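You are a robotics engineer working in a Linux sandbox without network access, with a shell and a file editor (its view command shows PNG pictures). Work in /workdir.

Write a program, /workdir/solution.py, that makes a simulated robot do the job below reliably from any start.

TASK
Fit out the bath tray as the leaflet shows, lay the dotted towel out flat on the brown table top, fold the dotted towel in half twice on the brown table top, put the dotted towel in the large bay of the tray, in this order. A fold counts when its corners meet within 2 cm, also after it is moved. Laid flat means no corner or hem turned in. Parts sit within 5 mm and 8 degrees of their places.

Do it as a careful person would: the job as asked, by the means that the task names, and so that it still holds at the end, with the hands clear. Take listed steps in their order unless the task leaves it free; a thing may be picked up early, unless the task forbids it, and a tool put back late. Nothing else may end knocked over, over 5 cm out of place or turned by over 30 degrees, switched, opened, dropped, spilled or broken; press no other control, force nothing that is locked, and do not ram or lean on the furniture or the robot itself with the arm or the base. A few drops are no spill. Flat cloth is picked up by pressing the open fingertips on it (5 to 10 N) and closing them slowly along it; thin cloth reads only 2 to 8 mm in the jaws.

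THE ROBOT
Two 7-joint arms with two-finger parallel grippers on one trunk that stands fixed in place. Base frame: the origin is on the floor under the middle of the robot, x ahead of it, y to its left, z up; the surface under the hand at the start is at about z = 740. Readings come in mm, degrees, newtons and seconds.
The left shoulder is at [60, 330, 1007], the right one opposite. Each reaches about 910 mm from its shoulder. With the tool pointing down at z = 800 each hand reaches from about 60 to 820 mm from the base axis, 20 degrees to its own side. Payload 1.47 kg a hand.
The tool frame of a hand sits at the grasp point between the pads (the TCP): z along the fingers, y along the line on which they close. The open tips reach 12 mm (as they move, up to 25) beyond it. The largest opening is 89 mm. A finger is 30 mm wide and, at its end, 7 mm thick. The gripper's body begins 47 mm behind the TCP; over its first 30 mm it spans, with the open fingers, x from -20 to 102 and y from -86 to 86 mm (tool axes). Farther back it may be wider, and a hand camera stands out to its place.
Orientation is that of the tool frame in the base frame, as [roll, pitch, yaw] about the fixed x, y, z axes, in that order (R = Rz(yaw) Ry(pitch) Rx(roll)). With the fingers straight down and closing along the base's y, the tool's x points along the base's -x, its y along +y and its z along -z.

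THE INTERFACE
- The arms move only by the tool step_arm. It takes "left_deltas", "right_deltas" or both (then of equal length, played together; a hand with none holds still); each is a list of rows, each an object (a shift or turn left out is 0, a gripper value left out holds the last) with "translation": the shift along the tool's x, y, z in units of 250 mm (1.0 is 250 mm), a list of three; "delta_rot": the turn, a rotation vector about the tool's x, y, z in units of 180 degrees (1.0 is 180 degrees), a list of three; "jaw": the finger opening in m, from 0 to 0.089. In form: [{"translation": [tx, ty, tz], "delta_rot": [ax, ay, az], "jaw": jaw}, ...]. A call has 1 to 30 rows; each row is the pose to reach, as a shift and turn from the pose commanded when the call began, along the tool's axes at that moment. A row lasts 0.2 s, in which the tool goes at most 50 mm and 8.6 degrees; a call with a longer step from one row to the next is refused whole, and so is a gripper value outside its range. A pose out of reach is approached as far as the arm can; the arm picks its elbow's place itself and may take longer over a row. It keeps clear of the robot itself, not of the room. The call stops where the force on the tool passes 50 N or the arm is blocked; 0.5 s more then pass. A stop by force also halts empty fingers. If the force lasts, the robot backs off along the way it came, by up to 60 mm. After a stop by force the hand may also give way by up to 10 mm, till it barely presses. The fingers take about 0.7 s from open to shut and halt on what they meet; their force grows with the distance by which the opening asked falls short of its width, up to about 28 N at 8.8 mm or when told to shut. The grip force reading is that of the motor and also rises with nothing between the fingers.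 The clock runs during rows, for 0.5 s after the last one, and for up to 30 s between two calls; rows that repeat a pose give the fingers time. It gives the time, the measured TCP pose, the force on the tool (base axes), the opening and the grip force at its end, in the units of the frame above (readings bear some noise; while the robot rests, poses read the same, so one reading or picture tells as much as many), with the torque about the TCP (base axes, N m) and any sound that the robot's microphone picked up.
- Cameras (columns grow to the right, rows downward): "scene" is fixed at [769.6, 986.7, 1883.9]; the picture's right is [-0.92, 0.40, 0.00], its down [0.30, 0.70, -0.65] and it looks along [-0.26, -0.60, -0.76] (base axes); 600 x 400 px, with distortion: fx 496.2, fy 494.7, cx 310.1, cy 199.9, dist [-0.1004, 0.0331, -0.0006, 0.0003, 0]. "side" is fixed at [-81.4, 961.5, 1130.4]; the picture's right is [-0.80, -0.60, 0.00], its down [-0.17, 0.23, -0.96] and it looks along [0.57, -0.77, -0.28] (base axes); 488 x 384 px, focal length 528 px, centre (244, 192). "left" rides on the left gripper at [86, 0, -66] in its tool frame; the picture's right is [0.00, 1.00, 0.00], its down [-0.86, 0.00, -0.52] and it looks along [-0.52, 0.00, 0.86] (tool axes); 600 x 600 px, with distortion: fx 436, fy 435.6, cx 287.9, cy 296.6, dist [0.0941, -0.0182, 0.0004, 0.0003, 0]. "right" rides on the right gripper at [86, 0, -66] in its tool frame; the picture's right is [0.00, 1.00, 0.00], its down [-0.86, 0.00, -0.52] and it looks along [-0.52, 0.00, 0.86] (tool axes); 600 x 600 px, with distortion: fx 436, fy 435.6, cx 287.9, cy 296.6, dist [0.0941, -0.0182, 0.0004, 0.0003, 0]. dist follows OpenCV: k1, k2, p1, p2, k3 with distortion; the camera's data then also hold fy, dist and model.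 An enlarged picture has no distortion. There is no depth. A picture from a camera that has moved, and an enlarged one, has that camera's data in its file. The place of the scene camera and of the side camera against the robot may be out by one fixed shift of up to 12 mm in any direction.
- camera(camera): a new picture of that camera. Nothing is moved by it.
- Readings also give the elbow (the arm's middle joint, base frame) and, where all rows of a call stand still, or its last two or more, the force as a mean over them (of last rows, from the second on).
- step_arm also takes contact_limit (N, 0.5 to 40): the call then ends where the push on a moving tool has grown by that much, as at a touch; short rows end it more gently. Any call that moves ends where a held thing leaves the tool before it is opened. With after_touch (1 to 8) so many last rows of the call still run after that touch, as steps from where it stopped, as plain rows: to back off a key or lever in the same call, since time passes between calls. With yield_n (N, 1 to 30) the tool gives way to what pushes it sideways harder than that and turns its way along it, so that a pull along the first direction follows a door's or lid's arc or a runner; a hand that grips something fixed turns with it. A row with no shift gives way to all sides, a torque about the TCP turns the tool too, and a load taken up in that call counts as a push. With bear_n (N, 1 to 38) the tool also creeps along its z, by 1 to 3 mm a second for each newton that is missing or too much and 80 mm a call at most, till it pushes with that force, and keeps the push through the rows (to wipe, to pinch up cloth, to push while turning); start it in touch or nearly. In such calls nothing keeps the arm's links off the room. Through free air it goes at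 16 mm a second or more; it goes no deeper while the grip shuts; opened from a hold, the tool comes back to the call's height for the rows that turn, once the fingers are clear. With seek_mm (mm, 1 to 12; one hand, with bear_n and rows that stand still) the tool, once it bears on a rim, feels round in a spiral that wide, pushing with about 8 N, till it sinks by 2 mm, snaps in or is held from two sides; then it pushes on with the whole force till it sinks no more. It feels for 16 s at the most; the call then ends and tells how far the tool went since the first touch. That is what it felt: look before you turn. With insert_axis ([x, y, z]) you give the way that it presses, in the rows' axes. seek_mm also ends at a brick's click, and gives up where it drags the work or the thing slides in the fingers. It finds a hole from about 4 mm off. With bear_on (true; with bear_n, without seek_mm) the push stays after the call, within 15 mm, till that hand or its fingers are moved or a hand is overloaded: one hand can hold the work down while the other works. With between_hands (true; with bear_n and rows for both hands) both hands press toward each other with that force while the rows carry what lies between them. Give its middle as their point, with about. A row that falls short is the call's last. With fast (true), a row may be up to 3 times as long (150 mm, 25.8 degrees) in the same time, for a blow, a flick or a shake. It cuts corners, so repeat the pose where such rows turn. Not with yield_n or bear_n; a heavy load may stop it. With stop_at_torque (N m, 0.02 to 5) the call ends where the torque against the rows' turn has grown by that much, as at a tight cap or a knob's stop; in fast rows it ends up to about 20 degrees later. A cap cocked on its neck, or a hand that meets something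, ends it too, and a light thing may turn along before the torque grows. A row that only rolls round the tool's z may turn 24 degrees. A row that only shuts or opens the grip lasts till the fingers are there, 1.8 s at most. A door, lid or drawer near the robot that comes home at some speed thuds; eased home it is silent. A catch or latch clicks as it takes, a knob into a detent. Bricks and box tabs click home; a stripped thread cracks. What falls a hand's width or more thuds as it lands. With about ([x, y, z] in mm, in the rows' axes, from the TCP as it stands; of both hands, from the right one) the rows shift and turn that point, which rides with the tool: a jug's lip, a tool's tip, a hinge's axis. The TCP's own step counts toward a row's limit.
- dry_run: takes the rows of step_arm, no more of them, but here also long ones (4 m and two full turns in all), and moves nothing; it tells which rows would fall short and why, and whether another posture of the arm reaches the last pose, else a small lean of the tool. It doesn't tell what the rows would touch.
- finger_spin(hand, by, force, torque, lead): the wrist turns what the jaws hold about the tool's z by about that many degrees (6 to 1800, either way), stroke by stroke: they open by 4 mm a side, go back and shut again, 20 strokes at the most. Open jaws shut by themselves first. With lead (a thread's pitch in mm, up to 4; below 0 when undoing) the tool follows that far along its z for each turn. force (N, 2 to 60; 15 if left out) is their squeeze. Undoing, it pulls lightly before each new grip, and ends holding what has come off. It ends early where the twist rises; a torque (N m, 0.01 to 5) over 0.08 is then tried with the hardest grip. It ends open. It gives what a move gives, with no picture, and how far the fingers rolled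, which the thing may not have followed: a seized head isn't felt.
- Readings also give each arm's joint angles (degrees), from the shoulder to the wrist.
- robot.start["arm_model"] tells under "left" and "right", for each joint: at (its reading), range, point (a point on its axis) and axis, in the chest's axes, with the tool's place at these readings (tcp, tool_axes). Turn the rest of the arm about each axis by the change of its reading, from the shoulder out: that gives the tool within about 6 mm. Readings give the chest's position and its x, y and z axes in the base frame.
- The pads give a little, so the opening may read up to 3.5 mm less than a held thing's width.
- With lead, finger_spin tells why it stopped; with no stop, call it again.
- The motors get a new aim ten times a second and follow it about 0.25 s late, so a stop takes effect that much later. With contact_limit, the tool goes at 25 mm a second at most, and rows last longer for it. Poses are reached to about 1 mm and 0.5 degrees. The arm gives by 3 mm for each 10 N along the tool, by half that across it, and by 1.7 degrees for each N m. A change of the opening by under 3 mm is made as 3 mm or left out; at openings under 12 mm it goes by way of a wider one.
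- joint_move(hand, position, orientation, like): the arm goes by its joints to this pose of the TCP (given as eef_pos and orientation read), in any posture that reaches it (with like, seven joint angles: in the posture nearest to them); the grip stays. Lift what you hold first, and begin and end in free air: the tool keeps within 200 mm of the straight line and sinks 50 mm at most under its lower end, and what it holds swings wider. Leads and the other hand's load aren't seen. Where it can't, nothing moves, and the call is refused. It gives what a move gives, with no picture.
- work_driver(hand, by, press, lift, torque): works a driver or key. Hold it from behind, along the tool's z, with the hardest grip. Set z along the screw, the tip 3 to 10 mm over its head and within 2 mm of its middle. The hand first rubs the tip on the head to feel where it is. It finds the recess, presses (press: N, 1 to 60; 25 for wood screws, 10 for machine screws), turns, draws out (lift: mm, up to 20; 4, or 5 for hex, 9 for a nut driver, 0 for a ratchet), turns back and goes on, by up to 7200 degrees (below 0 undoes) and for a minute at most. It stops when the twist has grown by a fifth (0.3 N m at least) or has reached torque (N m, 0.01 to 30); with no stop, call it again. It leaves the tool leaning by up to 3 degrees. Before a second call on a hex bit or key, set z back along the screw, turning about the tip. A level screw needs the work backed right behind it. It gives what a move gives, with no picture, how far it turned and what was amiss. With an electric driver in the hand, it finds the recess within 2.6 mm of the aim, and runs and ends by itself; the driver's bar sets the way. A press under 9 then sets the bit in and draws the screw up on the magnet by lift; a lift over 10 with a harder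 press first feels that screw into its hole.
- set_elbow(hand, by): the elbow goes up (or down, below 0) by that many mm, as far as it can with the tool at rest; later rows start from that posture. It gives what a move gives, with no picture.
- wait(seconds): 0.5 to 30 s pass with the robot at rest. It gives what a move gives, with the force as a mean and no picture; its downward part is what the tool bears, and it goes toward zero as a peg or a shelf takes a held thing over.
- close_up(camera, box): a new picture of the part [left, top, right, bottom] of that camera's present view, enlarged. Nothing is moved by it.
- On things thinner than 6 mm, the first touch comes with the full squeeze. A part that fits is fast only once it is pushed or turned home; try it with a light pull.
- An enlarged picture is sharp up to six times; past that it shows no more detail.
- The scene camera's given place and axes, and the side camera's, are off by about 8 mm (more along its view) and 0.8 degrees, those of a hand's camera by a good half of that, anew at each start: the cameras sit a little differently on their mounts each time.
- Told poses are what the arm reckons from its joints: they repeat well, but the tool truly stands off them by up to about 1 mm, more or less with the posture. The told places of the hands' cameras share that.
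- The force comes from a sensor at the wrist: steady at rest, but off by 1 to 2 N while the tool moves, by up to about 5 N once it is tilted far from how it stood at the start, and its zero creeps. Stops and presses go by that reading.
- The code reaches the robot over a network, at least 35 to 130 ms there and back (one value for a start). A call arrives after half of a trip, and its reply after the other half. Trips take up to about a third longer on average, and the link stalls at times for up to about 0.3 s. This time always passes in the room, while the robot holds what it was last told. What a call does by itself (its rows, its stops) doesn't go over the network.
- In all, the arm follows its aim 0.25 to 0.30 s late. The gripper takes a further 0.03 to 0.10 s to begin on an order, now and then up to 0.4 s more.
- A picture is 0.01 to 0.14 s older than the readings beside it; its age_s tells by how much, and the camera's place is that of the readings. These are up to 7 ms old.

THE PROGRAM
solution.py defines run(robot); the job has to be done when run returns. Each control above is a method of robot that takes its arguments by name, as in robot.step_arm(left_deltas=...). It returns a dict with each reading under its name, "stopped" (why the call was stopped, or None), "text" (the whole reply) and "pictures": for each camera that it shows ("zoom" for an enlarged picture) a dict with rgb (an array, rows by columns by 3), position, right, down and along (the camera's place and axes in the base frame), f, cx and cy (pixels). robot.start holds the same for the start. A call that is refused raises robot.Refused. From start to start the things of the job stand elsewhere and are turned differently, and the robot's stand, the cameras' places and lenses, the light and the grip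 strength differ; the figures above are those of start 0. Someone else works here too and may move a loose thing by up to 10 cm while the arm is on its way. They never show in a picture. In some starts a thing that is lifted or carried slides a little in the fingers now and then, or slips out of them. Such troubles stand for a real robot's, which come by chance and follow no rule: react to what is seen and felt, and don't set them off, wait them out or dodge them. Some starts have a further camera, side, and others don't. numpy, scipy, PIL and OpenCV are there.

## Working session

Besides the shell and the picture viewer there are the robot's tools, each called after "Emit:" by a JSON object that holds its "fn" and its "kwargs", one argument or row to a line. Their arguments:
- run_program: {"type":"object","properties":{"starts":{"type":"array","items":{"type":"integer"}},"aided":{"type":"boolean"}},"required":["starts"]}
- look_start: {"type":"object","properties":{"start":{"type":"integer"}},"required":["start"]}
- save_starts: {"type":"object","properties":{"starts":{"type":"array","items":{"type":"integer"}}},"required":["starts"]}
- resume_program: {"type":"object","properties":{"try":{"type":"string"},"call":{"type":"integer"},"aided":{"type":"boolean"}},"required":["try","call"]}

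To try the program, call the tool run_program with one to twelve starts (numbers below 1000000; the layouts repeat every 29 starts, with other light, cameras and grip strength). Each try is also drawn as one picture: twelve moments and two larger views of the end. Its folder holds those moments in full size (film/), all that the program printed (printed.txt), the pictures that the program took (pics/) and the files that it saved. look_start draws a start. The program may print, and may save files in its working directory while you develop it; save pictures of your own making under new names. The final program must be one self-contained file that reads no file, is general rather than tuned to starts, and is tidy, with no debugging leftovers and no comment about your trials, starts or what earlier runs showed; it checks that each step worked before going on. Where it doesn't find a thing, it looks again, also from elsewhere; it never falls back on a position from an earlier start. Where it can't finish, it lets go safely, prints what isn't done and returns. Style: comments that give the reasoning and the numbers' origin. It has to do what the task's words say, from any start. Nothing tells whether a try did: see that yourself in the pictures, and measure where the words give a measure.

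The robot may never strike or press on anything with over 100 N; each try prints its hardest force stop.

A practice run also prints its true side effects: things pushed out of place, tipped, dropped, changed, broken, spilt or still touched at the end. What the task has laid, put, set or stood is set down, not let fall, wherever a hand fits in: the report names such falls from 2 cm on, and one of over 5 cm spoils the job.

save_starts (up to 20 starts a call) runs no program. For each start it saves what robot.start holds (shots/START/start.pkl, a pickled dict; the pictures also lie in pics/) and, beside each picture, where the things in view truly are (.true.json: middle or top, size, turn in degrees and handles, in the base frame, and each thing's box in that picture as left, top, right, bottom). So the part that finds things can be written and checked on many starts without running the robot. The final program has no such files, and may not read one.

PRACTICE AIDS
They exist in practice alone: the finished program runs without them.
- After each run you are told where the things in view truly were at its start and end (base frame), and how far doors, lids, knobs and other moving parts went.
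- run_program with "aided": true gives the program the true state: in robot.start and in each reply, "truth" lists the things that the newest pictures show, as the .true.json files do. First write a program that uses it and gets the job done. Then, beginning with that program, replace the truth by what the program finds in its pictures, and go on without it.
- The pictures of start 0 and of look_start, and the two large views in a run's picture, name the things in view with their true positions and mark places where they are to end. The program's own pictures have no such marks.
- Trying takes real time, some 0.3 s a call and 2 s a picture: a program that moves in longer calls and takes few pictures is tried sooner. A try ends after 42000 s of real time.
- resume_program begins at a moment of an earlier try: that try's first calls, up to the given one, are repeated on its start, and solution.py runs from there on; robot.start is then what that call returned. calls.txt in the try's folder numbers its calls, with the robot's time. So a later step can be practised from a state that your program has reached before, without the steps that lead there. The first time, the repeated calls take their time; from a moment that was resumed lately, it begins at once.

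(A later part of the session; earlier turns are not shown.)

```bash
cd /workdir && ls src exp tools && wc -l src/*.py && grep -n "flap" src/*.py
```

```text
exp:
b1.py
b2.py
b3.py
b4.py
b5.py
b6.py
e2.py
e3.py
elb.py
g1.py
h_towel_old.txt
k1.py
k2.py
lib0.py
lib1.py
p1.py
p2.py
quick.py
r.py
r1.py
r2.py
r3.py
r4.py
r5.py
r6.py
r7.py
r8.py
t1.py
t2.py
tlib.py
w1.py
w2.py
w3.py

src:
a_rig.py
b_models.py
c_vision.py
d_scene.py
e_cell.py
f_parts.py
g_cloth.py
h_towel.py
i_fold.py
z_run.py

tools:
brief.py
build.sh
calt.py
cc.py
cc2.py
ctops.py
cview.py
cz.py
dev.py
dg.sh
dh.py
dp.py
ds.py
exat.py
f1.py
f1b.py
f1c.py
f2b.py
f2c.py
fp.py
fs.py
fv.py
gaps.py
ins.py
ins2.py
irs.py
jaws.py
layouts.pkl
lays.py
lf.py
mkb4.py
mock.py
mocktest.py
mv.py
nl.py
part.sh
pinches.py
pk.py
rct.py
rk.py
room.py
rooms.pkl
rooms.py
seat.py
seekt.py
seq.py
sheet.py
slips.py
sp.py
spk.py
st.py
stag.py
sub.py
sum.sh
tipt.py
tipz.py
topc.py
tops.py
tr.py
tw.py
vload.py
vs.py
zs.py
zz.py
   238 src/a_rig.py
   165 src/b_models.py
   256 src/c_vision.py
   113 src/d_scene.py
   408 src/e_cell.py
   384 src/f_parts.py
   216 src/g_cloth.py
   456 src/h_towel.py
   626 src/i_fold.py
    17 src/z_run.py
  2879 total
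src/g_cloth.py:196:    def flap(self, corner):
src/i_fold.py:330:                # A stroke begins 40 behind a flap's tip, and the jaws make it 95 long at most.
src/i_fold.py:331:                flaps = {hand: cloth.flap(corner) for hand, corner in corners.items()}
src/i_fold.py:332:                ends = {hand: Tip(corners[hand].place + max(norm(flap) - 55, 0) * unit(flap), flap)
src/i_fold.py:333:                        for hand, flap in flaps.items()}
src/i_fold.py:334:                self.iron(ends, depth=np.clip(40 + max(map(norm, flaps.values())), 55, 95))
```

```bash
cd /workdir && cat exp/b6.py && cat exp/r.py && cat exp/g1.py && cat tools/build.sh
```

```text
LIMIT, PICS = 2950, 0
_init = Folder.__init__
def init(self, cell):
    _init(self, cell); self.refolds = 0
    if START % 2: ARC[0] = (-182, 2, 0, 0)
Folder.__init__ = init
_inspect = Folder.inspect
def _gaps():
    c = np.array(true('dotted towel')['own_corners'], float); return 'gap', norm(c[:, None] - c).max(), 'xy', norm((c[:, None] - c)[..., :2]).max()
def inspect(self):
    r = _inspect(self)
    if true('dotted towel'): print('DONE' if r is None else 'NOTDONE', 'hems', self.by_hems, *_gaps())
    return r
Folder.inspect = inspect
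_gap = Folder.gap
def gap(self, cloth, corner, excess):
    r = _gap(self, cloth, corner, excess); print('  askew', r, cloth.top_corner(corner) - corner.place, corner.missing, excess); return r
Folder.gap = gap
_mr = Folder.may_refold
def may_refold(self):
    print('REFOLD', _who()[-2]); return _mr(self)
Folder.may_refold = may_refold
def _safe(self, tag):
    for cam in ('right', 'scene', 'left'):
        self.cell.call('camera', camera=cam)
        if true('dotted towel'):
            print('PEEK', tag, np.array(true('dotted towel')['own_corners']).round(1).tolist(), fingertips(self.cell.pose('right')).round(), self.cell.opening('right')); return
_carry6 = Folder.carry
def carry(self, ways, step=30):
    if 'stow' in _who() and len(ways.get('right', ())) > 12:
        w = ways['right']; _safe(self, 'held')
        for tag, part in (('hung', w[:9]), ('rim', w[9:11]), ('trail', w[11:12]), ('low', w[12:13]), ('down', w[13:])):
            _carry(self, {'right': part}, step); _safe(self, tag)
        return
    _carry6(self, ways, step)
Folder.carry = carry
_grip = Arms.grip
def grip(self, opening, *hands):
    _grip(self, opening, *hands)
    if _who()[-2] == 'stow' or 'stow' in _who() and opening == 26:
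        self.call('camera', camera='right')
        if true('dotted towel'): print('PEEK opened', np.array(true('dotted towel')['own_corners']).round(1).tolist())
Arms.grip = grip


# ---- resume experiment helpers
def resumed(robot, run):
    cell = Cell(robot); load_state(cell, f'/workdir/runs/{run}_start{START}/state.pkl'); f = Folder(cell); f.folds = 0
    f.centre = np.array(true('dotted towel')['centre'][:2], float); return cell, f
def peek(cell, tag):
    for cam in ('scene', 'left', 'right'):
        cell.call('camera', camera=cam)
        if true('dotted towel'): break
    print('PEEK', tag, _tw())
def tcorners(): return np.array(true('dotted towel')['own_corners'], float)
def stroke(cell, hand, place, inward, gap, start=60, end=-15, step=12):
    ps = [Pinch(hand, Tip(place, inward), fc, 36) for fc in (1, -1)]
    p = min(ps, key=lambda p: abs(p.pose[3] - cell.pose(hand)[3]) + 1000 * (1 - p.inward @ p.tip.inward)); h = p.pose[3]
    P = lambda d, z: tip_pose(hand, at_height(p.tip.bite(d), TABLE + z), h)
    cell.travel(hand, P(13, 120), 0); cell.look(hand)
    cell.move({hand: [P(start, 20), P(start, gap)]}); cell.move({hand: [P(end, gap)]}, step=step); cell.move({hand: [P(end, 30), P(13, 120)]}); cell.look(hand)
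def _hung(self):
    for h in self.holds: self.cell.look(h)
    self.cell.call('camera', camera='side' if 'side' in _pickle.load(open(f'/workdir/shots/{START}/start.pkl', 'rb'))['pictures'] else 'scene'); print('PEEK hung', _tw())
def closeups(f, places, z=5):
    for p in places: f.cell.look_at('left', at_height(p, TABLE + z), 200, 180, 15)
def calibrate_left(cell):
    keep = dict(cell.things); cell.look('left'); cell.look_from('left', *LOOKOUTS['left'][0]); shapes = [k for k in (DISH, SOAP, GREEN, ORANGE) if true(k)]
    for k in shapes: cell.things[k] = Thing(k, true(k)['centre'], turn(UP * (true(k)['yaw'] + 90)))
    cell.calibrate('left', cell.circle_over('left', cell.things[DISH].centre, 290), shapes); cell.things = keep; print('PEEK mount', str(cell.cameras['left'].mount.round(3).tolist())); save_state(cell)
def pk(cell, tag):
    for cam in ('side', 'scene'):
        try: pic = cell.call('camera', camera=cam)['pictures'][cam]
        except Trouble: continue
        t = true('dotted towel')
        if t:
            d = np.array(t['centre']) - pic['position']; u, v = (pic['f'] * (d @ pic[k]) / (d @ pic['along']) + pic[c] for k, c in (('right', 'cx'), ('down', 'cy'))); r = pic['f'] * ZOOM / norm(d); H, W = pic['rgb'].shape[:2]
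            try: z = cell.call('close_up', camera=cam, box=[int(max(u - r, 0)), int(max(v - r, 0)), int(min(u + r, W)), int(min(v + r, H))])['pictures']['zoom']['rgb']
            except Trouble: continue
            cv2.imwrite(f'z_{tag}_{cam}.png', z[..., ::-1]); return
ZOOM = 220
def old_trail(hand, end, way, drop, heading, base=TABLE, thick=8, extra=60):
    marks = [(drop + extra + 25, drop + 30), (drop * .8 + extra * .6, .8 * drop), (0.42 * drop + extra * .3, 0.38 * drop), (25, thick + 14), (0, thick)]
    return [tip_pose(hand, at_height(end - back * way, base + h), heading) for back, h in marks]
def touch(cell, hand, pose):
    cell.glide({hand: shifted(pose, -4 * UP)}, step=3.5, contact_limit=3)
    p = lifted_to(pose, cell.place(hand)[2] + 0.3 * max(cell.force(hand)[2], 0)); print('PEEK touch', p[2] - tip_length(cell.opening(hand)) - TABLE); return p
def near_heading(cell, hand, point, angle, period=180):
    hs = [in_range(hand, [*at_height(point, TABLE), angle + k, 0, 0]) for k in range(0, 360, period)]
    ok = [p for p in hs if abs(wrist_roll(hand, p)) < 155 and clearance(shifted(p, 25 * UP), 40, cell.obstacles()) > 5] or hs
    return min((p[3] for p in ok), key=lambda h: abs(h - cell.pose(hand)[3]))
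def tug(cell, pts, by):
    line = unit(pts['left'] - pts['right']); P = {}
    for h in SIDE:
        P[h] = tip_pose(h, at_height(pts[h], TABLE), near_heading(cell, h, pts[h], angle_of(line), 90)); cell.travel(h, shifted(P[h], 60 * UP), 0)
    cell.move({h: shifted(P[h], 12 * UP) for h in SIDE})
    P = {h: shifted(touch(cell, h, P[h]), -2 * UP) for h in SIDE}
    cell.move({h: [shifted(P[h], [*line * SIDE[h] * d / 2, z]) for d, z in ((0, 0), (0, 0), (by, 0), (by, 0), (by, 0), (by - 6, 0), (by - 6, 0), (by - 6, 8), (by - 6, 16))] for h in SIDE}, step=9)
    cell.move({h: shifted(cell.pose(h), 70 * UP) for h in SIDE})
def iron(cell, hand, tip, start=52, press=1.8):
    h = near_heading(cell, hand, tip.place, angle_of(tip.inward) + 90); P = tip_pose(hand, at_height(tip.bite(start), TABLE), h)
    cell.travel(hand, shifted(P, 60 * UP), 0); cell.move({hand: shifted(P, 12 * UP)}); P = shifted(touch(cell, hand, P), -press * UP)
    ops = np.r_[0, np.arange(12, 61, 12), 60]
    cell.play({hand: [shifted(P, [*-tip.inward * o / 2, tip_length(o) - tip_length(0)]) for o in ops]}, ops)
    cell.move({hand: shifted(cell.pose(hand), 110 * UP)}); cell.look(hand)
def pats(cell, spots, height):
    ways = {h: [tip_pose(h, at_height(p, height + z), cell.pose(h)[3]) for p in ps for z in (35, 8, 0, 0, 35)] for h, ps in spots.items()}
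    cell.move(ways, opening=0)
def pin_stroke(cell, hand, tip, pin, press=0.4):
    o = OTHER[hand]; P = {}
    for h, pt in ((o, pin), (hand, tip.bite(55))):
        P[h] = tip_pose(h, at_height(pt, TABLE), near_heading(cell, h, pt, angle_of(tip.inward) + 90)); cell.travel(h, shifted(P[h], 60 * UP), 0)
    cell.move({h: shifted(P[h], 12 * UP) for h in SIDE})
    P = {h: touch(cell, h, P[h]) for h in SIDE}; cell.look(hand)
    for out in (25, 40, 70):
        cell.move({o: [shifted(P[o], -3.5 * UP)], hand: [shifted(P[hand], [*-tip.inward * out, -press])]}, step=7); cell.look(hand)
    cell.move({h: shifted(cell.pose(h), 70 * UP) for h in SIDE}); cell.look(hand); peek(cell, 'stroked')


# ---- hooks for plan G
def _corners(): return np.array(true('dotted towel')['own_corners']).astype(int)
def _who(): return [f.name for f in _tb.extract_stack()]
def _peek(self, tag, hand=None):
    self.cell.look(hand or 'right'); print('PEEK', tag, _corners(), {h: fingertips(self.cell.pose(h)).round().astype(int) for h in self.holds})
    if PICS: pk(self.cell, f'{_D["n"]}{tag}')
_carry = Folder.carry
def carry(self, ways, step=30):
    long = len(list(ways.values())[0]) > 3 and {'fold', 'fold_again', 'stow'} & set(_who())
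    if long: _peek(self, 'held')
    if long and PICS > 1 and 'stow' not in _who():
        for k in range(len(ways['right'])):
            _carry(self, {h: w[k:k + 1] for h, w in ways.items()}, step); _peek(self, 'way')
        return
    _carry(self, ways, step)
    if step == 20: _peek(self, 'laid')
Folder.carry = carry
_withdraw = Folder.withdraw
def withdraw(self, outwards):
    _withdraw(self, outwards); _peek(self, 'let')
Folder.withdraw = withdraw
_stray = Cloth.stray
def stray(self, corner):
    s = _stray(self, corner); print('  stray', s, 'mate', corner.place + s, _corners()); return s
Cloth.stray = stray
_side = Cloth.onto_side
def onto_side(self, tip, nearest):
    s = _side(self, tip, nearest); print('  side', s.place, s.place - tip.place, _corners()); return s
Cloth.onto_side = onto_side
_overview = Folder.overview
def overview(self, height=520, *a):
    cloth = _overview(self, height, *a)
    if height < 500: print('  tops', [c for c in cloth.corners() if c.score > 0.7])
    return cloth
Folder.overview = overview
Folder.probe = lambda self, tag: _peek(self, tag)
PICS = 0
#!/bin/sh
# build.sh final | build.sh dev [experiment.py ...]
cd /workdir; mode=$1; shift
if [ "$mode" = final ]; then cat src/[a-z]_*.py > solution.py; else cat src/[a-z]_*.py "$@" tools/dev.py > solution.py; fi
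python3 -m py_compile solution.py && wc -l solution.py
mkdir -p /tmp/imp && cd /tmp/imp && python3 -c "import runpy; runpy.run_path('/workdir/solution.py')"
```

```bash
cd /workdir && cat src/i_fold.py
```

```text
# ---------------------------------------------------------------------------------------------
# Spreading, folding and stowing the towel
# ---------------------------------------------------------------------------------------------

# The ways of the folds. A row tells how far the jaws are from their last place and how high, at
# what angle the side hem then leaves them, and the share of the hand's lean toward the cloth.
# Any pull rolls the crease on for good, so the last rows follow the end of a sagging chain.
#
# In the first fold the towel is hung up and draped over the table's edge, its lower half is
# drawn out flat, and the hands come back over it.
DRAPE = np.array([(-60, 60, 30, 0.5), (-87, 190, 65, 0), (-97, 335, 90, 0), (-77, 255, 90, 0),
                  (103, 165, 110, 0), (208, 145, 115, 0), (150, 122, 95, 0), (95, 103, 75, 0),
                  (48, 75, 55, 0.3), (17, 38, 30, 0.7), (2, 9, 0, 1)])
# In the second, the strip is first turned square again; lifting its end then draws the other in.
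ARC = np.array([(-182, 18, 10, 0.9), (-182, 140, 45, 0), (-182, 265, 80, 0), (-172, 175, 90, 0),
                (-132, 148, 100, 0.3), (-70, 108, 115, 0), (-24, 48, 135, 0), (-9, 25, 160, -0.7),
                (-1, 9, 180, -1)])
INSET = 20              # from the table's edge to the hems that a fold lays down
LEAD = np.array([-4, 0, 0])     # stowing shifts the upper layers by 10; half is allowed for
TRAIL_ANGLES = (90, 100, 130, 165, 180)
HANDS = ('right', 'left')       # in the order of a frame's corners
INWARDS = toward([45, -45, 135, 225])

# Where the hands take a corner for the folds. Leaning along its own forearm would flip the right
# wrist over, and leaning straight back would bring the left one up against its shoulder.
NEAR_GRIPS = Tip(20 * LEFTWARD, AHEAD), Tip(-10 * LEFTWARD, INWARDS[1])
SIDE_GRIP = Tip(3 * AHEAD, LEFTWARD)


def trail(end, forward, drop, drag):
    """Points for the fingertips that lay down cloth which hangs `drop` below them.

    Its lower end lands while the hand is already moving on, so it trails and is not tucked under.
    """
    marks = ((drop + drag + 25, drop + 35), (0.8 * drop + 0.9 * drag, 0.8 * drop),
             (0.42 * drop + 0.6 * drag, 0.38 * drop), (30 + 0.2 * drag, 27), (0, 7))
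    return [at_height(end - back * forward, TABLE + height) for back, height in marks]


def corner_way(hand, heading, points, edges, pitches=0):
    """Poses through these points, from this heading on, with the tool's x along the edges.

    The fingers point as far down as they then can, but for their pitch toward the tool's y.
    """
    way = []
    for point, edge, (cos, sin) in zip(points, edges, toward(np.zeros(len(points)) + pitches)):
        down = unit(edge * edge[2] - UP)
        along = cos * down + sin * np.cross(down, edge)
        pose = pose_from(point, np.array([edge, np.cross(along, edge), along]).T, heading)
        heading = pose[3]
        way.append(tip_pose(hand, point, heading, pose[4:]))
    return way


def pad_edges(across, forward, angles, tilt=0.7):
    """How the pads' lower edge has to run for a held corner to stay smooth: at 45 to both hems.

    One hem goes `across` to the other hand; the other leaves at these angles from `forward`,
    downward at 90 and backward at 180. A shorter `forward` or a lesser tilt spares the wrist.
    """
    return unit([[*across - cos * forward, tilt * sin] for cos, sin in toward(angles)])


def held_way(grasp, across, forward, points, angles, leans):
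    """Poses that carry a corner or the middle of a hem, leaning toward the cloth as it lay."""
    slant = abs(grasp.tip.inward @ across) > 0.5
    edges = pad_edges(across, slant * forward, angles, slant * 0.7)
    edges *= np.sign(tool_axes(grasp.pose)[:2, 0] @ across)
    return corner_way(grasp.hand, grasp.pose[3], points, edges, -grasp.facing * leans)


def crease_pinch(corner):
    """At the strip's right end, just short of its crease, which stands up as a loop."""
    return Pinch('left', Tip(corner + (SHORT / 2 - 22) * AHEAD, LEFTWARD), 1, 2)


def top_nip(cloth, corner):
    """With both fingers on the cloth, a pinch takes the top layer alone."""
    return Tip(cloth.top_corner(corner) + 16 * corner.inward, corner.inward, free=0)


def by_hands(frame, wanted):
    """These corners of the frame, the near and then the far ones, each by the hand on its side."""
    for pair in sorted({k // 2 for k in wanted}):
        yield {HANDS[k % 2]: frame[k] for k in wanted if k // 2 == pair}


class Folder(ClothHands):
    """Each step looks first, does one thing, and gives the step that is to follow.

    The towel is laid out beside the tray with its long hems across. Both folds bring corners
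    together at the table's near edge, where the hands can take them by their faces.
    """

    def __init__(self, cell):
        super().__init__(cell)
        self.shunned = []       # places where pinching has led nowhere
        self.kept = []          # pinches that were kept from one laying down to the next
        self.touch_ups = []     # what has been tried since the towel was last laid or folded
        self.retry = None       # the step to go on with after a trouble
        self.refolds = 4        # how often a fold may still be undone for being askew
        self.by_hems = False    # whether the folded towel is taken by its hems, not by its crease
        self.corner = self.find_room()

    def tray_side(self):
        return self.cell.things[TRAY].skin[:, 1].max()

    def find_room(self):
        """Where the flat towel's far right corner had best be, for the hands to do both folds."""
        edge, points = self.cell.table_edge, self.cell.obstacles()
        tree = cKDTree(points[points[:, 2] < TABLE + 30, :2])

        def ease(y):
            right, left = map(Tip, grid([edge + INSET], (y, y + LONG)), INWARDS)
            grasps = [('right', right, NEAR_GRIPS[0], -1), ('left', left, NEAR_GRIPS[1], -1),
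                      ('right', right, SIDE_GRIP, -1, 2)]
            strain = crease_pinch(np.array([edge - 30, y])).strain
            return sum(self.grasp_for(*each).lean for each in grasps) - 3 * strain - y / 15

        def room(corner):
            towel = corner + grid(np.linspace(-SHORT, 0, 30), np.linspace(0, LONG, 30))
            return min(corner[0] - SHORT - edge, tree.query(towel)[0].min() / 2 - 10, INSET + 5)

        # It may come to lie 20 farther right than meant; the table ends 800 left of the tray.
        ys = self.tray_side() + np.arange(60, 360, 20)
        y = ys[1 + np.argmax(np.convolve([ease(y) for y in ys], (1, 1), 'valid'))]
        return max(grid(edge + SHORT + np.arange(0, 40, 3), [y]), key=room)

    # Spreading ---------------------------------------------------------------------------------

    def promise(self, pinch):
        tried = sum(norm(place - pinch.tip.place) < 55 for place in self.shunned)
        return pinch.tip.score - 0.4 * tried

    def merit(self, pair):
        """How much two pinches promise: most do two true corners with a long hem between them."""
        left, right = (self.cell.pose(pinch.hand) if pinch.hand in self.holds else pinch.pose
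                       for pinch in pair)
        line = (left - right)[:2]
        swing = wrap(angle_of(line) - 90)
        if norm(line) < 170 or abs(swing) > 130:
            return -np.inf
        merit = min(norm(line), 300) / 600 - abs(swing) / 900 - 0.8 * (norm(line) > LONG + 10)
        for pinch in pair:
            if pinch.hand not in self.holds:
                tip, to_other = pinch.tip, -SIDE[pinch.hand] * unit(line)
                merit += self.promise(pinch)
                if tip.hems is not None:
                    merit += (tip.hems @ to_other > 0.85) @ [0.5, -0.3]
                # Turning to the hang should not wind the cloth round.
                twist = wrap(angle_of(tip.inward) - angle_of(to_other))
                merit -= abs(pinch.pose[3] - 180 * SIDE[pinch.hand] - swing - twist) / 600
        return merit

    def choose(self, tips, left_ahead=0):
        """Pinches for the empty hands; a single one if no two hands can take it at once."""
        options = {}
        for hand in SIDE:
            pinches = (Pinch(hand, tip, facing) for tip in tips for facing in (1, -1))
            options[hand] = ([self.holds[hand]] if hand in self.holds
                             else list(filter(self.can_pinch, pinches)))
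        best = max(itertools.product(*options.values()), default=None, key=lambda pair: (
            self.merit(pair) + left_ahead * (pair[0].pose[0] > pair[1].pose[0])))
        if best and self.merit(best) > -1:
            # The near one first: it can then lean out from under the other's forearm.
            return sorted((pinch for pinch in best if pinch.hand not in self.holds),
                          key=lambda pinch: pinch.pose[0])
        singles = options['left'] + options['right']
        if self.holds or not singles:
            raise Trouble('the towel offers no place to take it by')
        return [max(singles, key=self.promise)]

    def stretch(self):
        """Hang the towel between the hands and part them till it is taut; gives the span."""
        cell = self.cell
        poses = {hand: cell.pose(hand) for hand in SIDE}
        left, right = (fingertips(pose) for pose in poses.values())
        apart, swing = norm((left - right)[:2]), wrap(angle_of(left - right) - 90)
        span = min(apart - 10, 330)
        start, top = (left + right) / 2, at_height(self.corner + [-260, LONG / 2], TABLE + 330)
        ways = {hand: [] for hand in SIDE}
        for share, rise in ((0, 0.25), (0.25, 0.65), (0.5, 0.9), (0.75, 1), (1, 1)):
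            middle = start + (top - start) * [share, share, rise]
            half = toward(90 + (1 - share) * swing) * (apart + rise * (span - apart)) / 2
            for hand, pose in poses.items():
                heading = pose[3] + share * (180 * SIDE[hand] - pose[3])
                ways[hand].append(tip_pose(hand, middle + [*SIDE[hand] * half, 0], heading))
        self.carry(kept_apart(ways), 45)
        cell.glide({hand: shifted(way[-1], [0, SIDE[hand] * (440 - span) / 2, 0])
                    for hand, way in ways.items()}, step=5, contact_limit=2.5)
        return norm(fingertips(cell.pose('left')) - fingertips(cell.pose('right')))

    def lay(self, span, drop, drag, facings=None):
        """Go from the hang down and ahead to where the far hem is to lie."""
        def ways(hand, shift):
            side = SIDE[hand]
            end = self.corner + shift + [-0.7 * BITE, 0.7 * BITE + span * (side > 0)]
            # Dragging draws the near hem out; the hands keep 180 from the robot's middle.
            points = trail(end, AHEAD, drop, min(drag, end[0] - drop - 205))
            for swing, lean in itertools.product((1, 0.6), (0, 12, 24)):    # away from the leaflet
                edges = np.eye(3)[[0] * len(points)]
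                if facings:
                    edges = facings[hand] * pad_edges(-side * LEFTWARD, swing * AHEAD, TRAIL_ANGLES)
                way = corner_way(hand, 180 * side, points, edges)
                way[2:] = [tip_pose(hand, point, pose[3], pose[4:] + lean * AHEAD)
                           for point, pose in zip(points[2:], way[2:])]
                if self.is_clear(hand, way, 14):
                    yield way

        shifts = ([0, 0], [-8, 10], [10, -10], [-16, 25], [30, 0], [-30, 45], [-45, 70])
        plans = ({hand: next(ways(hand, shift), None) for hand in SIDE} for shift in shifts)
        self.carry(self.first_clear(plan for plan in plans if all(plan.values())), 35)

    def lay_open(self, span):
        """Lay it by a diagonal or a short hem, so that its other two corners lie open.

        By a diagonal, the half that hung toward the robot ends on top. The hand whose long hem
        runs along that half keeps its hold, and the other is to take that hem's far end.
        """
        keeper, drop = 'right', LONG - 25
        if span > LONG - 50:
            keeper, drop = min(HANDS, key=lambda hand: self.holds[hand].long_side), 245
        self.lay(span - 10, drop, min(self.corner[0] - self.cell.table_edge - drop - 50, 30))
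        pinch, freed = self.holds[keeper], [OTHER[keeper]]
        if pinch.tip.hems is None and span < 430 or self.kept.count(pinch) == 2:
            freed.append(keeper)
        self.kept.append(pinch)
        self.shunned = [self.cell.place(freed[0])[:2]]
        for hand in freed:
            self.let_go(hand, SIDE[hand] * LEFTWARD)

    def draw_out(self, hand):
        """Lift the towel with one hand, and lay it down at its full length along the table."""
        cell = self.cell
        if self.holds.pop(OTHER[hand], None):
            cell.grip(OPEN, OTHER[hand])
        cell.park(OTHER[hand])
        pose, outward = cell.pose(hand), SIDE[hand] * LEFTWARD
        roll = np.clip(wrist_roll(hand, pose), -150, 150)

        def with_roll(point):
            heading = angle_of(point - shoulder(hand)) + SIDE[hand] * (180 + roll)
            return tip_pose(hand, point, heading)

        end = np.array([self.corner[0] - 190, self.tray_side() + 330]) + 235 * outward
        ways = self.first_clear({hand: list(map(with_roll, trail(end, outward, 390, drag)))}
                                for drag in (20, -50, -110))
        cell.travel(hand, with_roll(at_height(fingertips(pose), TABLE + 430)))
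        self.carry(ways, 45)
        self.centre = end - 210 * outward
        self.let_go(hand, outward)

    def put_down(self):
        """Leave the towel to the hand that more surely has a corner."""
        self.draw_out(max(self.holds, key=lambda hand: self.holds[hand].tip.score))

    def pick_up(self):
        """The heap's two points that lie farthest apart are the ends of a diagonal.

        The far one goes to the left hand: taken that way round, the heap falls open best.
        """
        pairs = itertools.combinations(self.overview().tips(), 2)
        ends = max(pairs, key=lambda pair: norm(pair[0].place - pair[1].place)
                   + 100 * sum(min(tip.score, 0.3) for tip in pair))
        for swings in range(3):
            pinches = self.choose(ends, left_ahead=0.8)
            if len(pinches) == 2:
                self.take(*pinches)
                return self.shake_out()
            if swings < 2:
                ends = self.swing(*sorted(ends, key=lambda tip: tip.place[0]))
        return self.spread

    def swing(self, near, far):
        """Slide the heap's far end off the leaflet, 30 degrees round the near one; gives both."""
        hand, shift = 'left' if far.place[1] > -65 else 'right', np.array([-45, 130])
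        self.slide({hand: far}, {hand: [shift]}, TABLE + 4 * LAYER, 45)
        tips = self.overview().tips()
        return [min(tips, key=lambda tip: norm(tip.place - place))
                for place in (near.place, far.place + shift)]

    def spread(self, corners=()):
        """Take the towel by two points, or by these near corners, and lay it down anew."""
< truncated lines 286-352 >
... near, far in zip(frame[:2], frame[2:]):
            if near.place[0] < self.cell.table_edge - 8:
                near.place[0] = min(near.place[0], far.place[0] - depth + 3)
                near.missing -= 6
        return frame

    def may_refold(self):
        self.refolds -= 1
        return self.refolds >= 0

    def gap(self, cloth, corner, excess):
        """About how far apart the layers' corners are; over the table's edge there is no telling.

        A short top layer shows as such; a long one adds half of its excess to the folded towel.
        """
        gap = max(norm(cloth.top_corner(corner) - corner.place) + 3, corner.missing + 4, 2 * excess)
        return gap * (corner.place[0] > self.cell.table_edge)

    def near_grasps(self, corners):
        """For the flat towel's near corners; sliding them out also squares them with the edge."""
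        right, left = (corner.place for corner in corners)
        meant, grasps = self.corner[1] + LONG / 2, []
        middle = meant + np.clip((right + left)[1] / 2 - meant, -20, 10)
        for hand, corner, inward, grip in zip(HANDS, corners, INWARDS, NEAR_GRIPS):
            place = np.array([corner.place[0], middle + SIDE[hand] * norm(left - right) / 2])
            scoop = self.grasp_for(hand, Tip(place, inward), grip, -1)
            near = scoop.lean and norm(scoop.corner.place - corner.place) < 180
            grasps.append(scoop if near else self.fitting(hand, corner, -1, 1))
        return grasps

    def clear_way(self, hand, ways):
        return self.first_clear({hand: way} for way in ways)[hand]

    def stray(self, hand, mate):
        """Look how far from its expected place the corner below this hand has come to lie."""
        return np.array([*Cloth(self.cell.look(hand), mate.place, 130).stray(mate), 0])

    def fold(self, corners):
        """Take the near corners, turn the far half under, and lay them on that half's corners."""
        places = grid([self.cell.table_edge + INSET], self.corner[1] + np.array([1, LONG - 1]))
        mates = dict(zip(HANDS, map(Tip, places, INWARDS)))
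        ahead, height, angles, shares = DRAPE.T

        def ways(grasp):
            # The rows are for jaws 16 from the hem; a deeper bite shrinks them about the crease.
            x, y = mates[grasp.hand].place + [SHORT / 2, grasp.jaws[1]]
            scale = (SHORT / 2 - grasp.jaws[0]) / (SHORT / 2 - 16)
            x = x + scale * (ahead + 16 - SHORT / 2)
            # The hands keep 185 from the robot's middle, and if need be lean off the leaflet.
            points = np.c_[np.maximum(x, 185), y + 0 * x, TABLE + LAYER + scale * height]
            for away, lean in itertools.product((0, 15, 30), (45, 30, 15, 0)):
                leans = np.maximum(lean * shares, away * (ahead > 100))
                yield held_way(grasp, -SIDE[grasp.hand] * LEFTWARD, AHEAD, points,
                               np.minimum(angles, 115 - away), leans)

        self.take_by_faces(corners, self.near_grasps(corners))
        if self.holds['right'].lean and self.cell.opening('right') > 2.6:
            self.holds['right'].jaws -= 8 * AHEAD       # the hem has curled under in the jaws
        way = {hand: self.clear_way(hand, ways(self.holds[hand])) for hand in HANDS}
        self.carry({hand: poses[:-3] for hand, poses in way.items()})
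        self.centre = places.mean(0) + SHORT / 4 * AHEAD
        strays = {hand: self.stray(hand, mate) for hand, mate in mates.items()}
        self.carry({hand: [shifted(pose, strays[hand]) for pose in poses[-3:]]
                    for hand, poses in way.items()}, 20)
        self.retry, self.touch_ups = self.fold_again, []
        self.withdraw({hand: -grasp.tip.inward for hand, grasp in self.holds.items()})
        return self.fold_again

    def fold_again(self):
        """Fold the strip's right end over: its corners in one hand, its crease in the other."""
        cell, top = self.cell, TABLE + 2 * LAYER
        cloth = self.overview(440, top)
        frame = self.unrolled(cloth.frame(), SHORT / 2)
        if misfit(frame, SHORT / 2, LONG) > 30:
            return self.unfold
        gaps = [self.gap(cloth, frame[k], sides(frame)[k] - SHORT / 2) for k in (0, 1)]
        curled = [k for k in (0, 1) if gaps[k] > 13 and self.touch_ups.count(k) < 1 + (gaps[k] > 19)]
        if curled:
            self.touch_ups += curled
            self.iron(next(by_hands(frame, curled)), top)
            return self.fold_again
        # The left end stays below, where a short layer is drawn in by 10 more on the way.
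        if (gaps[0] > 19 or gaps[1] > 16) and self.may_refold():
            return self.unfold
        corner = Tip(frame[0].place, INWARDS[0])
        grasp = self.grasp_for('right', corner, SIDE_GRIP, -1, 2)
        self.take_by_faces([corner], [grasp], top)
        if cell.opening('right') < 2.15 and self.may_refold():      # two layers read 2.3 to 3
            self.take(*self.choose([top_nip(cloth, frame[1])]))
            return self.shake_out()
        self.take(crease_pinch(self.holds['right'].tip.place - SIDE_GRIP.place))
        right, left = (self.holds[hand] for hand in HANDS)
        # The other end is drawn in as far as the tray allows, for the right hand has to get there.
        mate = Tip(np.array([cell.table_edge + INSET + 20, max(85, self.tray_side() + 235)]),
                   INWARDS[1])
        aside, height, angles, shares = ARC.T
        points = mate.place + SIDE_GRIP.place + np.outer(aside - right.jaws[1], LEFTWARD)
        points[:2, 1] += np.array([1, 0.5]) * (right.tip.bite(right.bite)[1] - 8 - points[0, 1])
        points = at_height(points, top + height)
        # The pinch has gathered some 8 mm of the hem between the hands, and holds it farther in.
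        beside = points + np.c_[left.tip.place[0] - right.tip.place[0] - 8 + 0 * aside,
                                (left.jaws - right.jaws)[1] * toward(angles) * [1, -1]]
        rights = self.clear_way('right', (held_way(
            right, AHEAD, LEFTWARD, points, angles, lean * shares) for lean in (45, 35, 25, 15, 0)))
        leans = np.interp(angles, (90, 135), (0, -30))
        lefts = held_way(left, AHEAD, LEFTWARD, beside, angles, leans)
        # Leaning, the right wrist would meet the left forearm; so it waits till the left is done.
        ways = self.first_clear([{'right': [*rights[:-2], shifted(rights[-3], [8, 0, 0])],
                                  'left': [*lefts[:-2], lefts[-1]]}])
        self.carry({hand: way[:-3] for hand, way in ways.items()})
        self.centre = mate.place + [SHORT / 4, -LONG / 4]
        self.by_hems = False
        stray = self.stray('right', mate) + LEAD
        self.carry({hand: [shifted(pose, stray) for pose in way[-3:]]
                    for hand, way in ways.items()}, 20)
        self.retry = self.stow
        self.withdraw({'left': LEFTWARD})
        cell.park('left')
        self.carry({'right': [shifted(pose, stray) for pose in rights[-2:]]}, 20)
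        self.withdraw({'right': LEFTWARD})
        return self.stow

    def unfold(self):
        """Lift the top layer, so that the rest falls open.

        A strip is taken by both ends of its upper hem, which may lay it flat at once.
        """
        cloth = self.overview(440)
        frame = cloth.frame()
        if misfit(frame, SHORT / 2, LONG) < 30:
            self.take(*self.choose([top_nip(cloth, corner) for corner in frame[:2]]))
            return self.shake_out()
        frame.sort(key=lambda corner: norm(cloth.top_corner(corner) - corner.place))
        pinches = [Pinch('right', Tip(corner.bite(depth), corner.inward, free=0), facing, 2)
                   for depth in (30, 60) for corner in frame for facing in (-1, 1)]
        self.take(next(filter(self.can_pinch, pinches), pinches[0]))
        return self.shake_out()

    # Stowing -----------------------------------------------------------------------------------

    def swivel(self, middle, angle, top):
        """Press the open fingertips on the folded towel and turn it from this angle to along x."""
        cell = self.cell
        cell.park('left')
        goal = np.maximum(middle, (cell.table_edge + 125, self.tray_side() + 155))
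        start, end = (np.array([*place, top + tip_length(70), heading, 0, 0])
                      for place, heading in ((middle, angle - 90), (goal, -90)))
        cell.travel('right', shifted(start, 70 * UP), 70)
        # Four layers give by 2.5 at a touch; what is felt higher up is a pleat, to be pressed flat.
        press = (min(self.touch('right', start, 70, 25)[2] - start[2], -2.5) - 2.5) * UP
        start, end = shifted(start, press), shifted(end, press)
        moved = shifted(start, (end - start)[:3])
        self.first_clear([{'right': [start, moved, end]}], 70)
        cell.move({'right': [start, start, moved, end, end, shifted(end, 20 * UP)]}, step=9)
        cell.move({'right': shifted(end, 100 * UP)})
        self.centre = goal

    def stow(self):
        """Turn the second fold's crease to the table's edge, take it there, and lay it in the bay.

        Held by the middle of that stiff edge the towel hangs flat, and as it is trailed in over
        the tray's near wall, its corners come last and cannot be tucked under. The hand turns
        right round on the way: with the same side up, the bends in taking and laying cancel out,
        while they would otherwise stagger the layers by 4 mm each.
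        """
        cell, top = self.cell, TABLE + 4 * LAYER
        cloth = self.overview(340, top)
        frame = cloth.frame()
        crosswise = misfit(frame, SHORT / 2, LONG / 2) < 30
        if crosswise:
            if self.gap(cloth, frame[1], sides(frame)[2] - LONG / 2) > 21 and self.may_refold():
                return self.unfold
        elif misfit(self.unrolled(frame, LONG / 2), LONG / 2, SHORT / 2) > 30:
            return self.unfold
        places = np.array([corner.place for corner in frame])
        angle = angle_of(((-1, 1, -1, 1) if crosswise else (-1, -1, 1, 1)) @ places)
        if abs(angle) > 10:
            self.swivel(places.mean(0), angle - 180 * (crosswise and self.by_hems), top)
            return self.stow
        corner = Tip(np.array([places[:2, 0].min(), places[1, 1]]), INWARDS[1])
        crease = Tip((places[0] - places[1]) * LEFTWARD / 2, toward(angle))
        cell.view_tray()
        grasp, tray = self.grasp_for('right', corner, crease, -1, 2), cell.things[TRAY]
        floor = tray.world(BAY_FLOOR)
        lift = [tip_pose('right', at_height(grasp.tip.bite(ahead), TABLE + height), grasp.pose[3],
                         share * grasp.lean * crease.inward)
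                for ahead, height, share in ((55, 60, 0.5), (100, 150, 0), (150, 305, 0))]

        def way_in(lean):
            """A pause for it to hang still, then down outside of the wall and round its rim.

            A sharp bend at the jaws would stay, so a hand that cannot lean lets go higher up.
            """
            marks = (*[(-170, 300, 0)] * 6, (-170, 200, 0), (-85, 170, 0), (-10, 115, 0.3),
                     (40, 68, 0.7), (99 - grasp.jaws[0], 46 - 0.6 * lean, 1))
            way = [tip_pose('right', floor + tray.axes @ [ahead, 0, height], wrap(tray.yaw) - 270,
                            -share * lean * tray.axes[:2, 0]) for ahead, height, share in marks]
            return {'right': [*way, backed_off(way[-1], 70)]}

        way = self.first_clear(map(way_in, (35, 25, 15, 0)), 26)['right']
        self.take_by_faces([corner], [grasp], top)
        if grasp.lean and cell.opening('right') > 8.5 and not self.by_hems:
            # The crease has bunched up, and its inner layers would slide out of the outer one.
            self.by_hems = True
            self.withdraw({'right': -AHEAD})
            self.swivel(grasp.tip.bite(LONG / 4), -90, top)
            return self.stow
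        self.carry({'right': lift + way[:-1]})
        self.centre, self.retry, self.touch_ups, self.holds = floor[:2], self.inspect, [], {}
        cell.grip(26, 'right')
        cell.move({'right': way[-1]}, step=12)
        return self.inspect

    def inspect(self):
        """The folded towel has to lie whole within the bay."""
        tray = self.cell.things[TRAY]
        floor = tray.world(BAY_FLOOR)
        top = floor[2] + 4 * LAYER
        cloth = self.overview(400, top)
        frame = cloth.frame()
        side = int(self.by_hems)    # the corners are now at the near right, or else the far left
        # The hems' end is as wide as the two layers that lie farthest apart make it.
        excess = max(sides(frame)[side] - LONG / 2 - 3, 1.5 * (sides(frame)[2 + side] - SHORT / 2))
        gap = self.gap(cloth, frame[3 * side], excess)
        if misfit(frame, LONG / 2, SHORT / 2) > 30 or gap > 22.5 and self.may_refold():
            return self.unfold
        beyond = abs(tray.local(at_height(cloth.outline, top)) - BAY_FLOOR)[:, :2] - BAY_SIZE / 2
        if beyond.max() < 4:
            return None
        self.slide({'right': Tip(self.centre - 34 * AHEAD, AHEAD)},
                   {'right': [floor[:2] - self.centre]}, top)
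        return self.inspect

    def recover(self):
        """Let go of what lies on the table, lay down what still hangs, and draw back."""
        cell = self.cell
        self.holds = {hand: pinch for hand, pinch in self.holds.items() if self.has_cloth(hand)}
        with contextlib.suppress(*TROUBLES):
            for hand in SIDE:
                if cell.place(hand)[2] < TABLE + 80:
                    self.holds.pop(hand, None)
                    cell.grip(max(cell.opening(hand), 30), hand)
                    back = backed_off(cell.pose(hand), 50)
                    cell.glide({hand: [back, lifted_to(back, TABLE + 150)]})
            if self.holds:
                self.put_down()
            for hand in SIDE:
                cell.park(hand)
        if not self.holds:
            with contextlib.suppress(Trouble):
                cell.straighten()

    def run(self):
        """Go from step to step; if one keeps leading nowhere, shake the towel out and begin anew.

        Tells if the towel is stowed. One pass takes some 15 steps, so there is room for five.
        """
        step, repeats = self.pick_up, 0
        self.recover()
        for _ in range(75):
            self.retry = step
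            try:
                following = step()
            except TROUBLES as trouble:
                print(f'Trying again: {trouble}.')
                following, repeats = self.retry, repeats + 3
                self.recover()
            if following is None:
                return True
            repeats = repeats + (step != self.smooth) if following == step else 0
            if repeats >= 10:
                following, repeats = self.spread if step == self.unfold else self.unfold, 0
            step = following
        self.recover()
        return False
```

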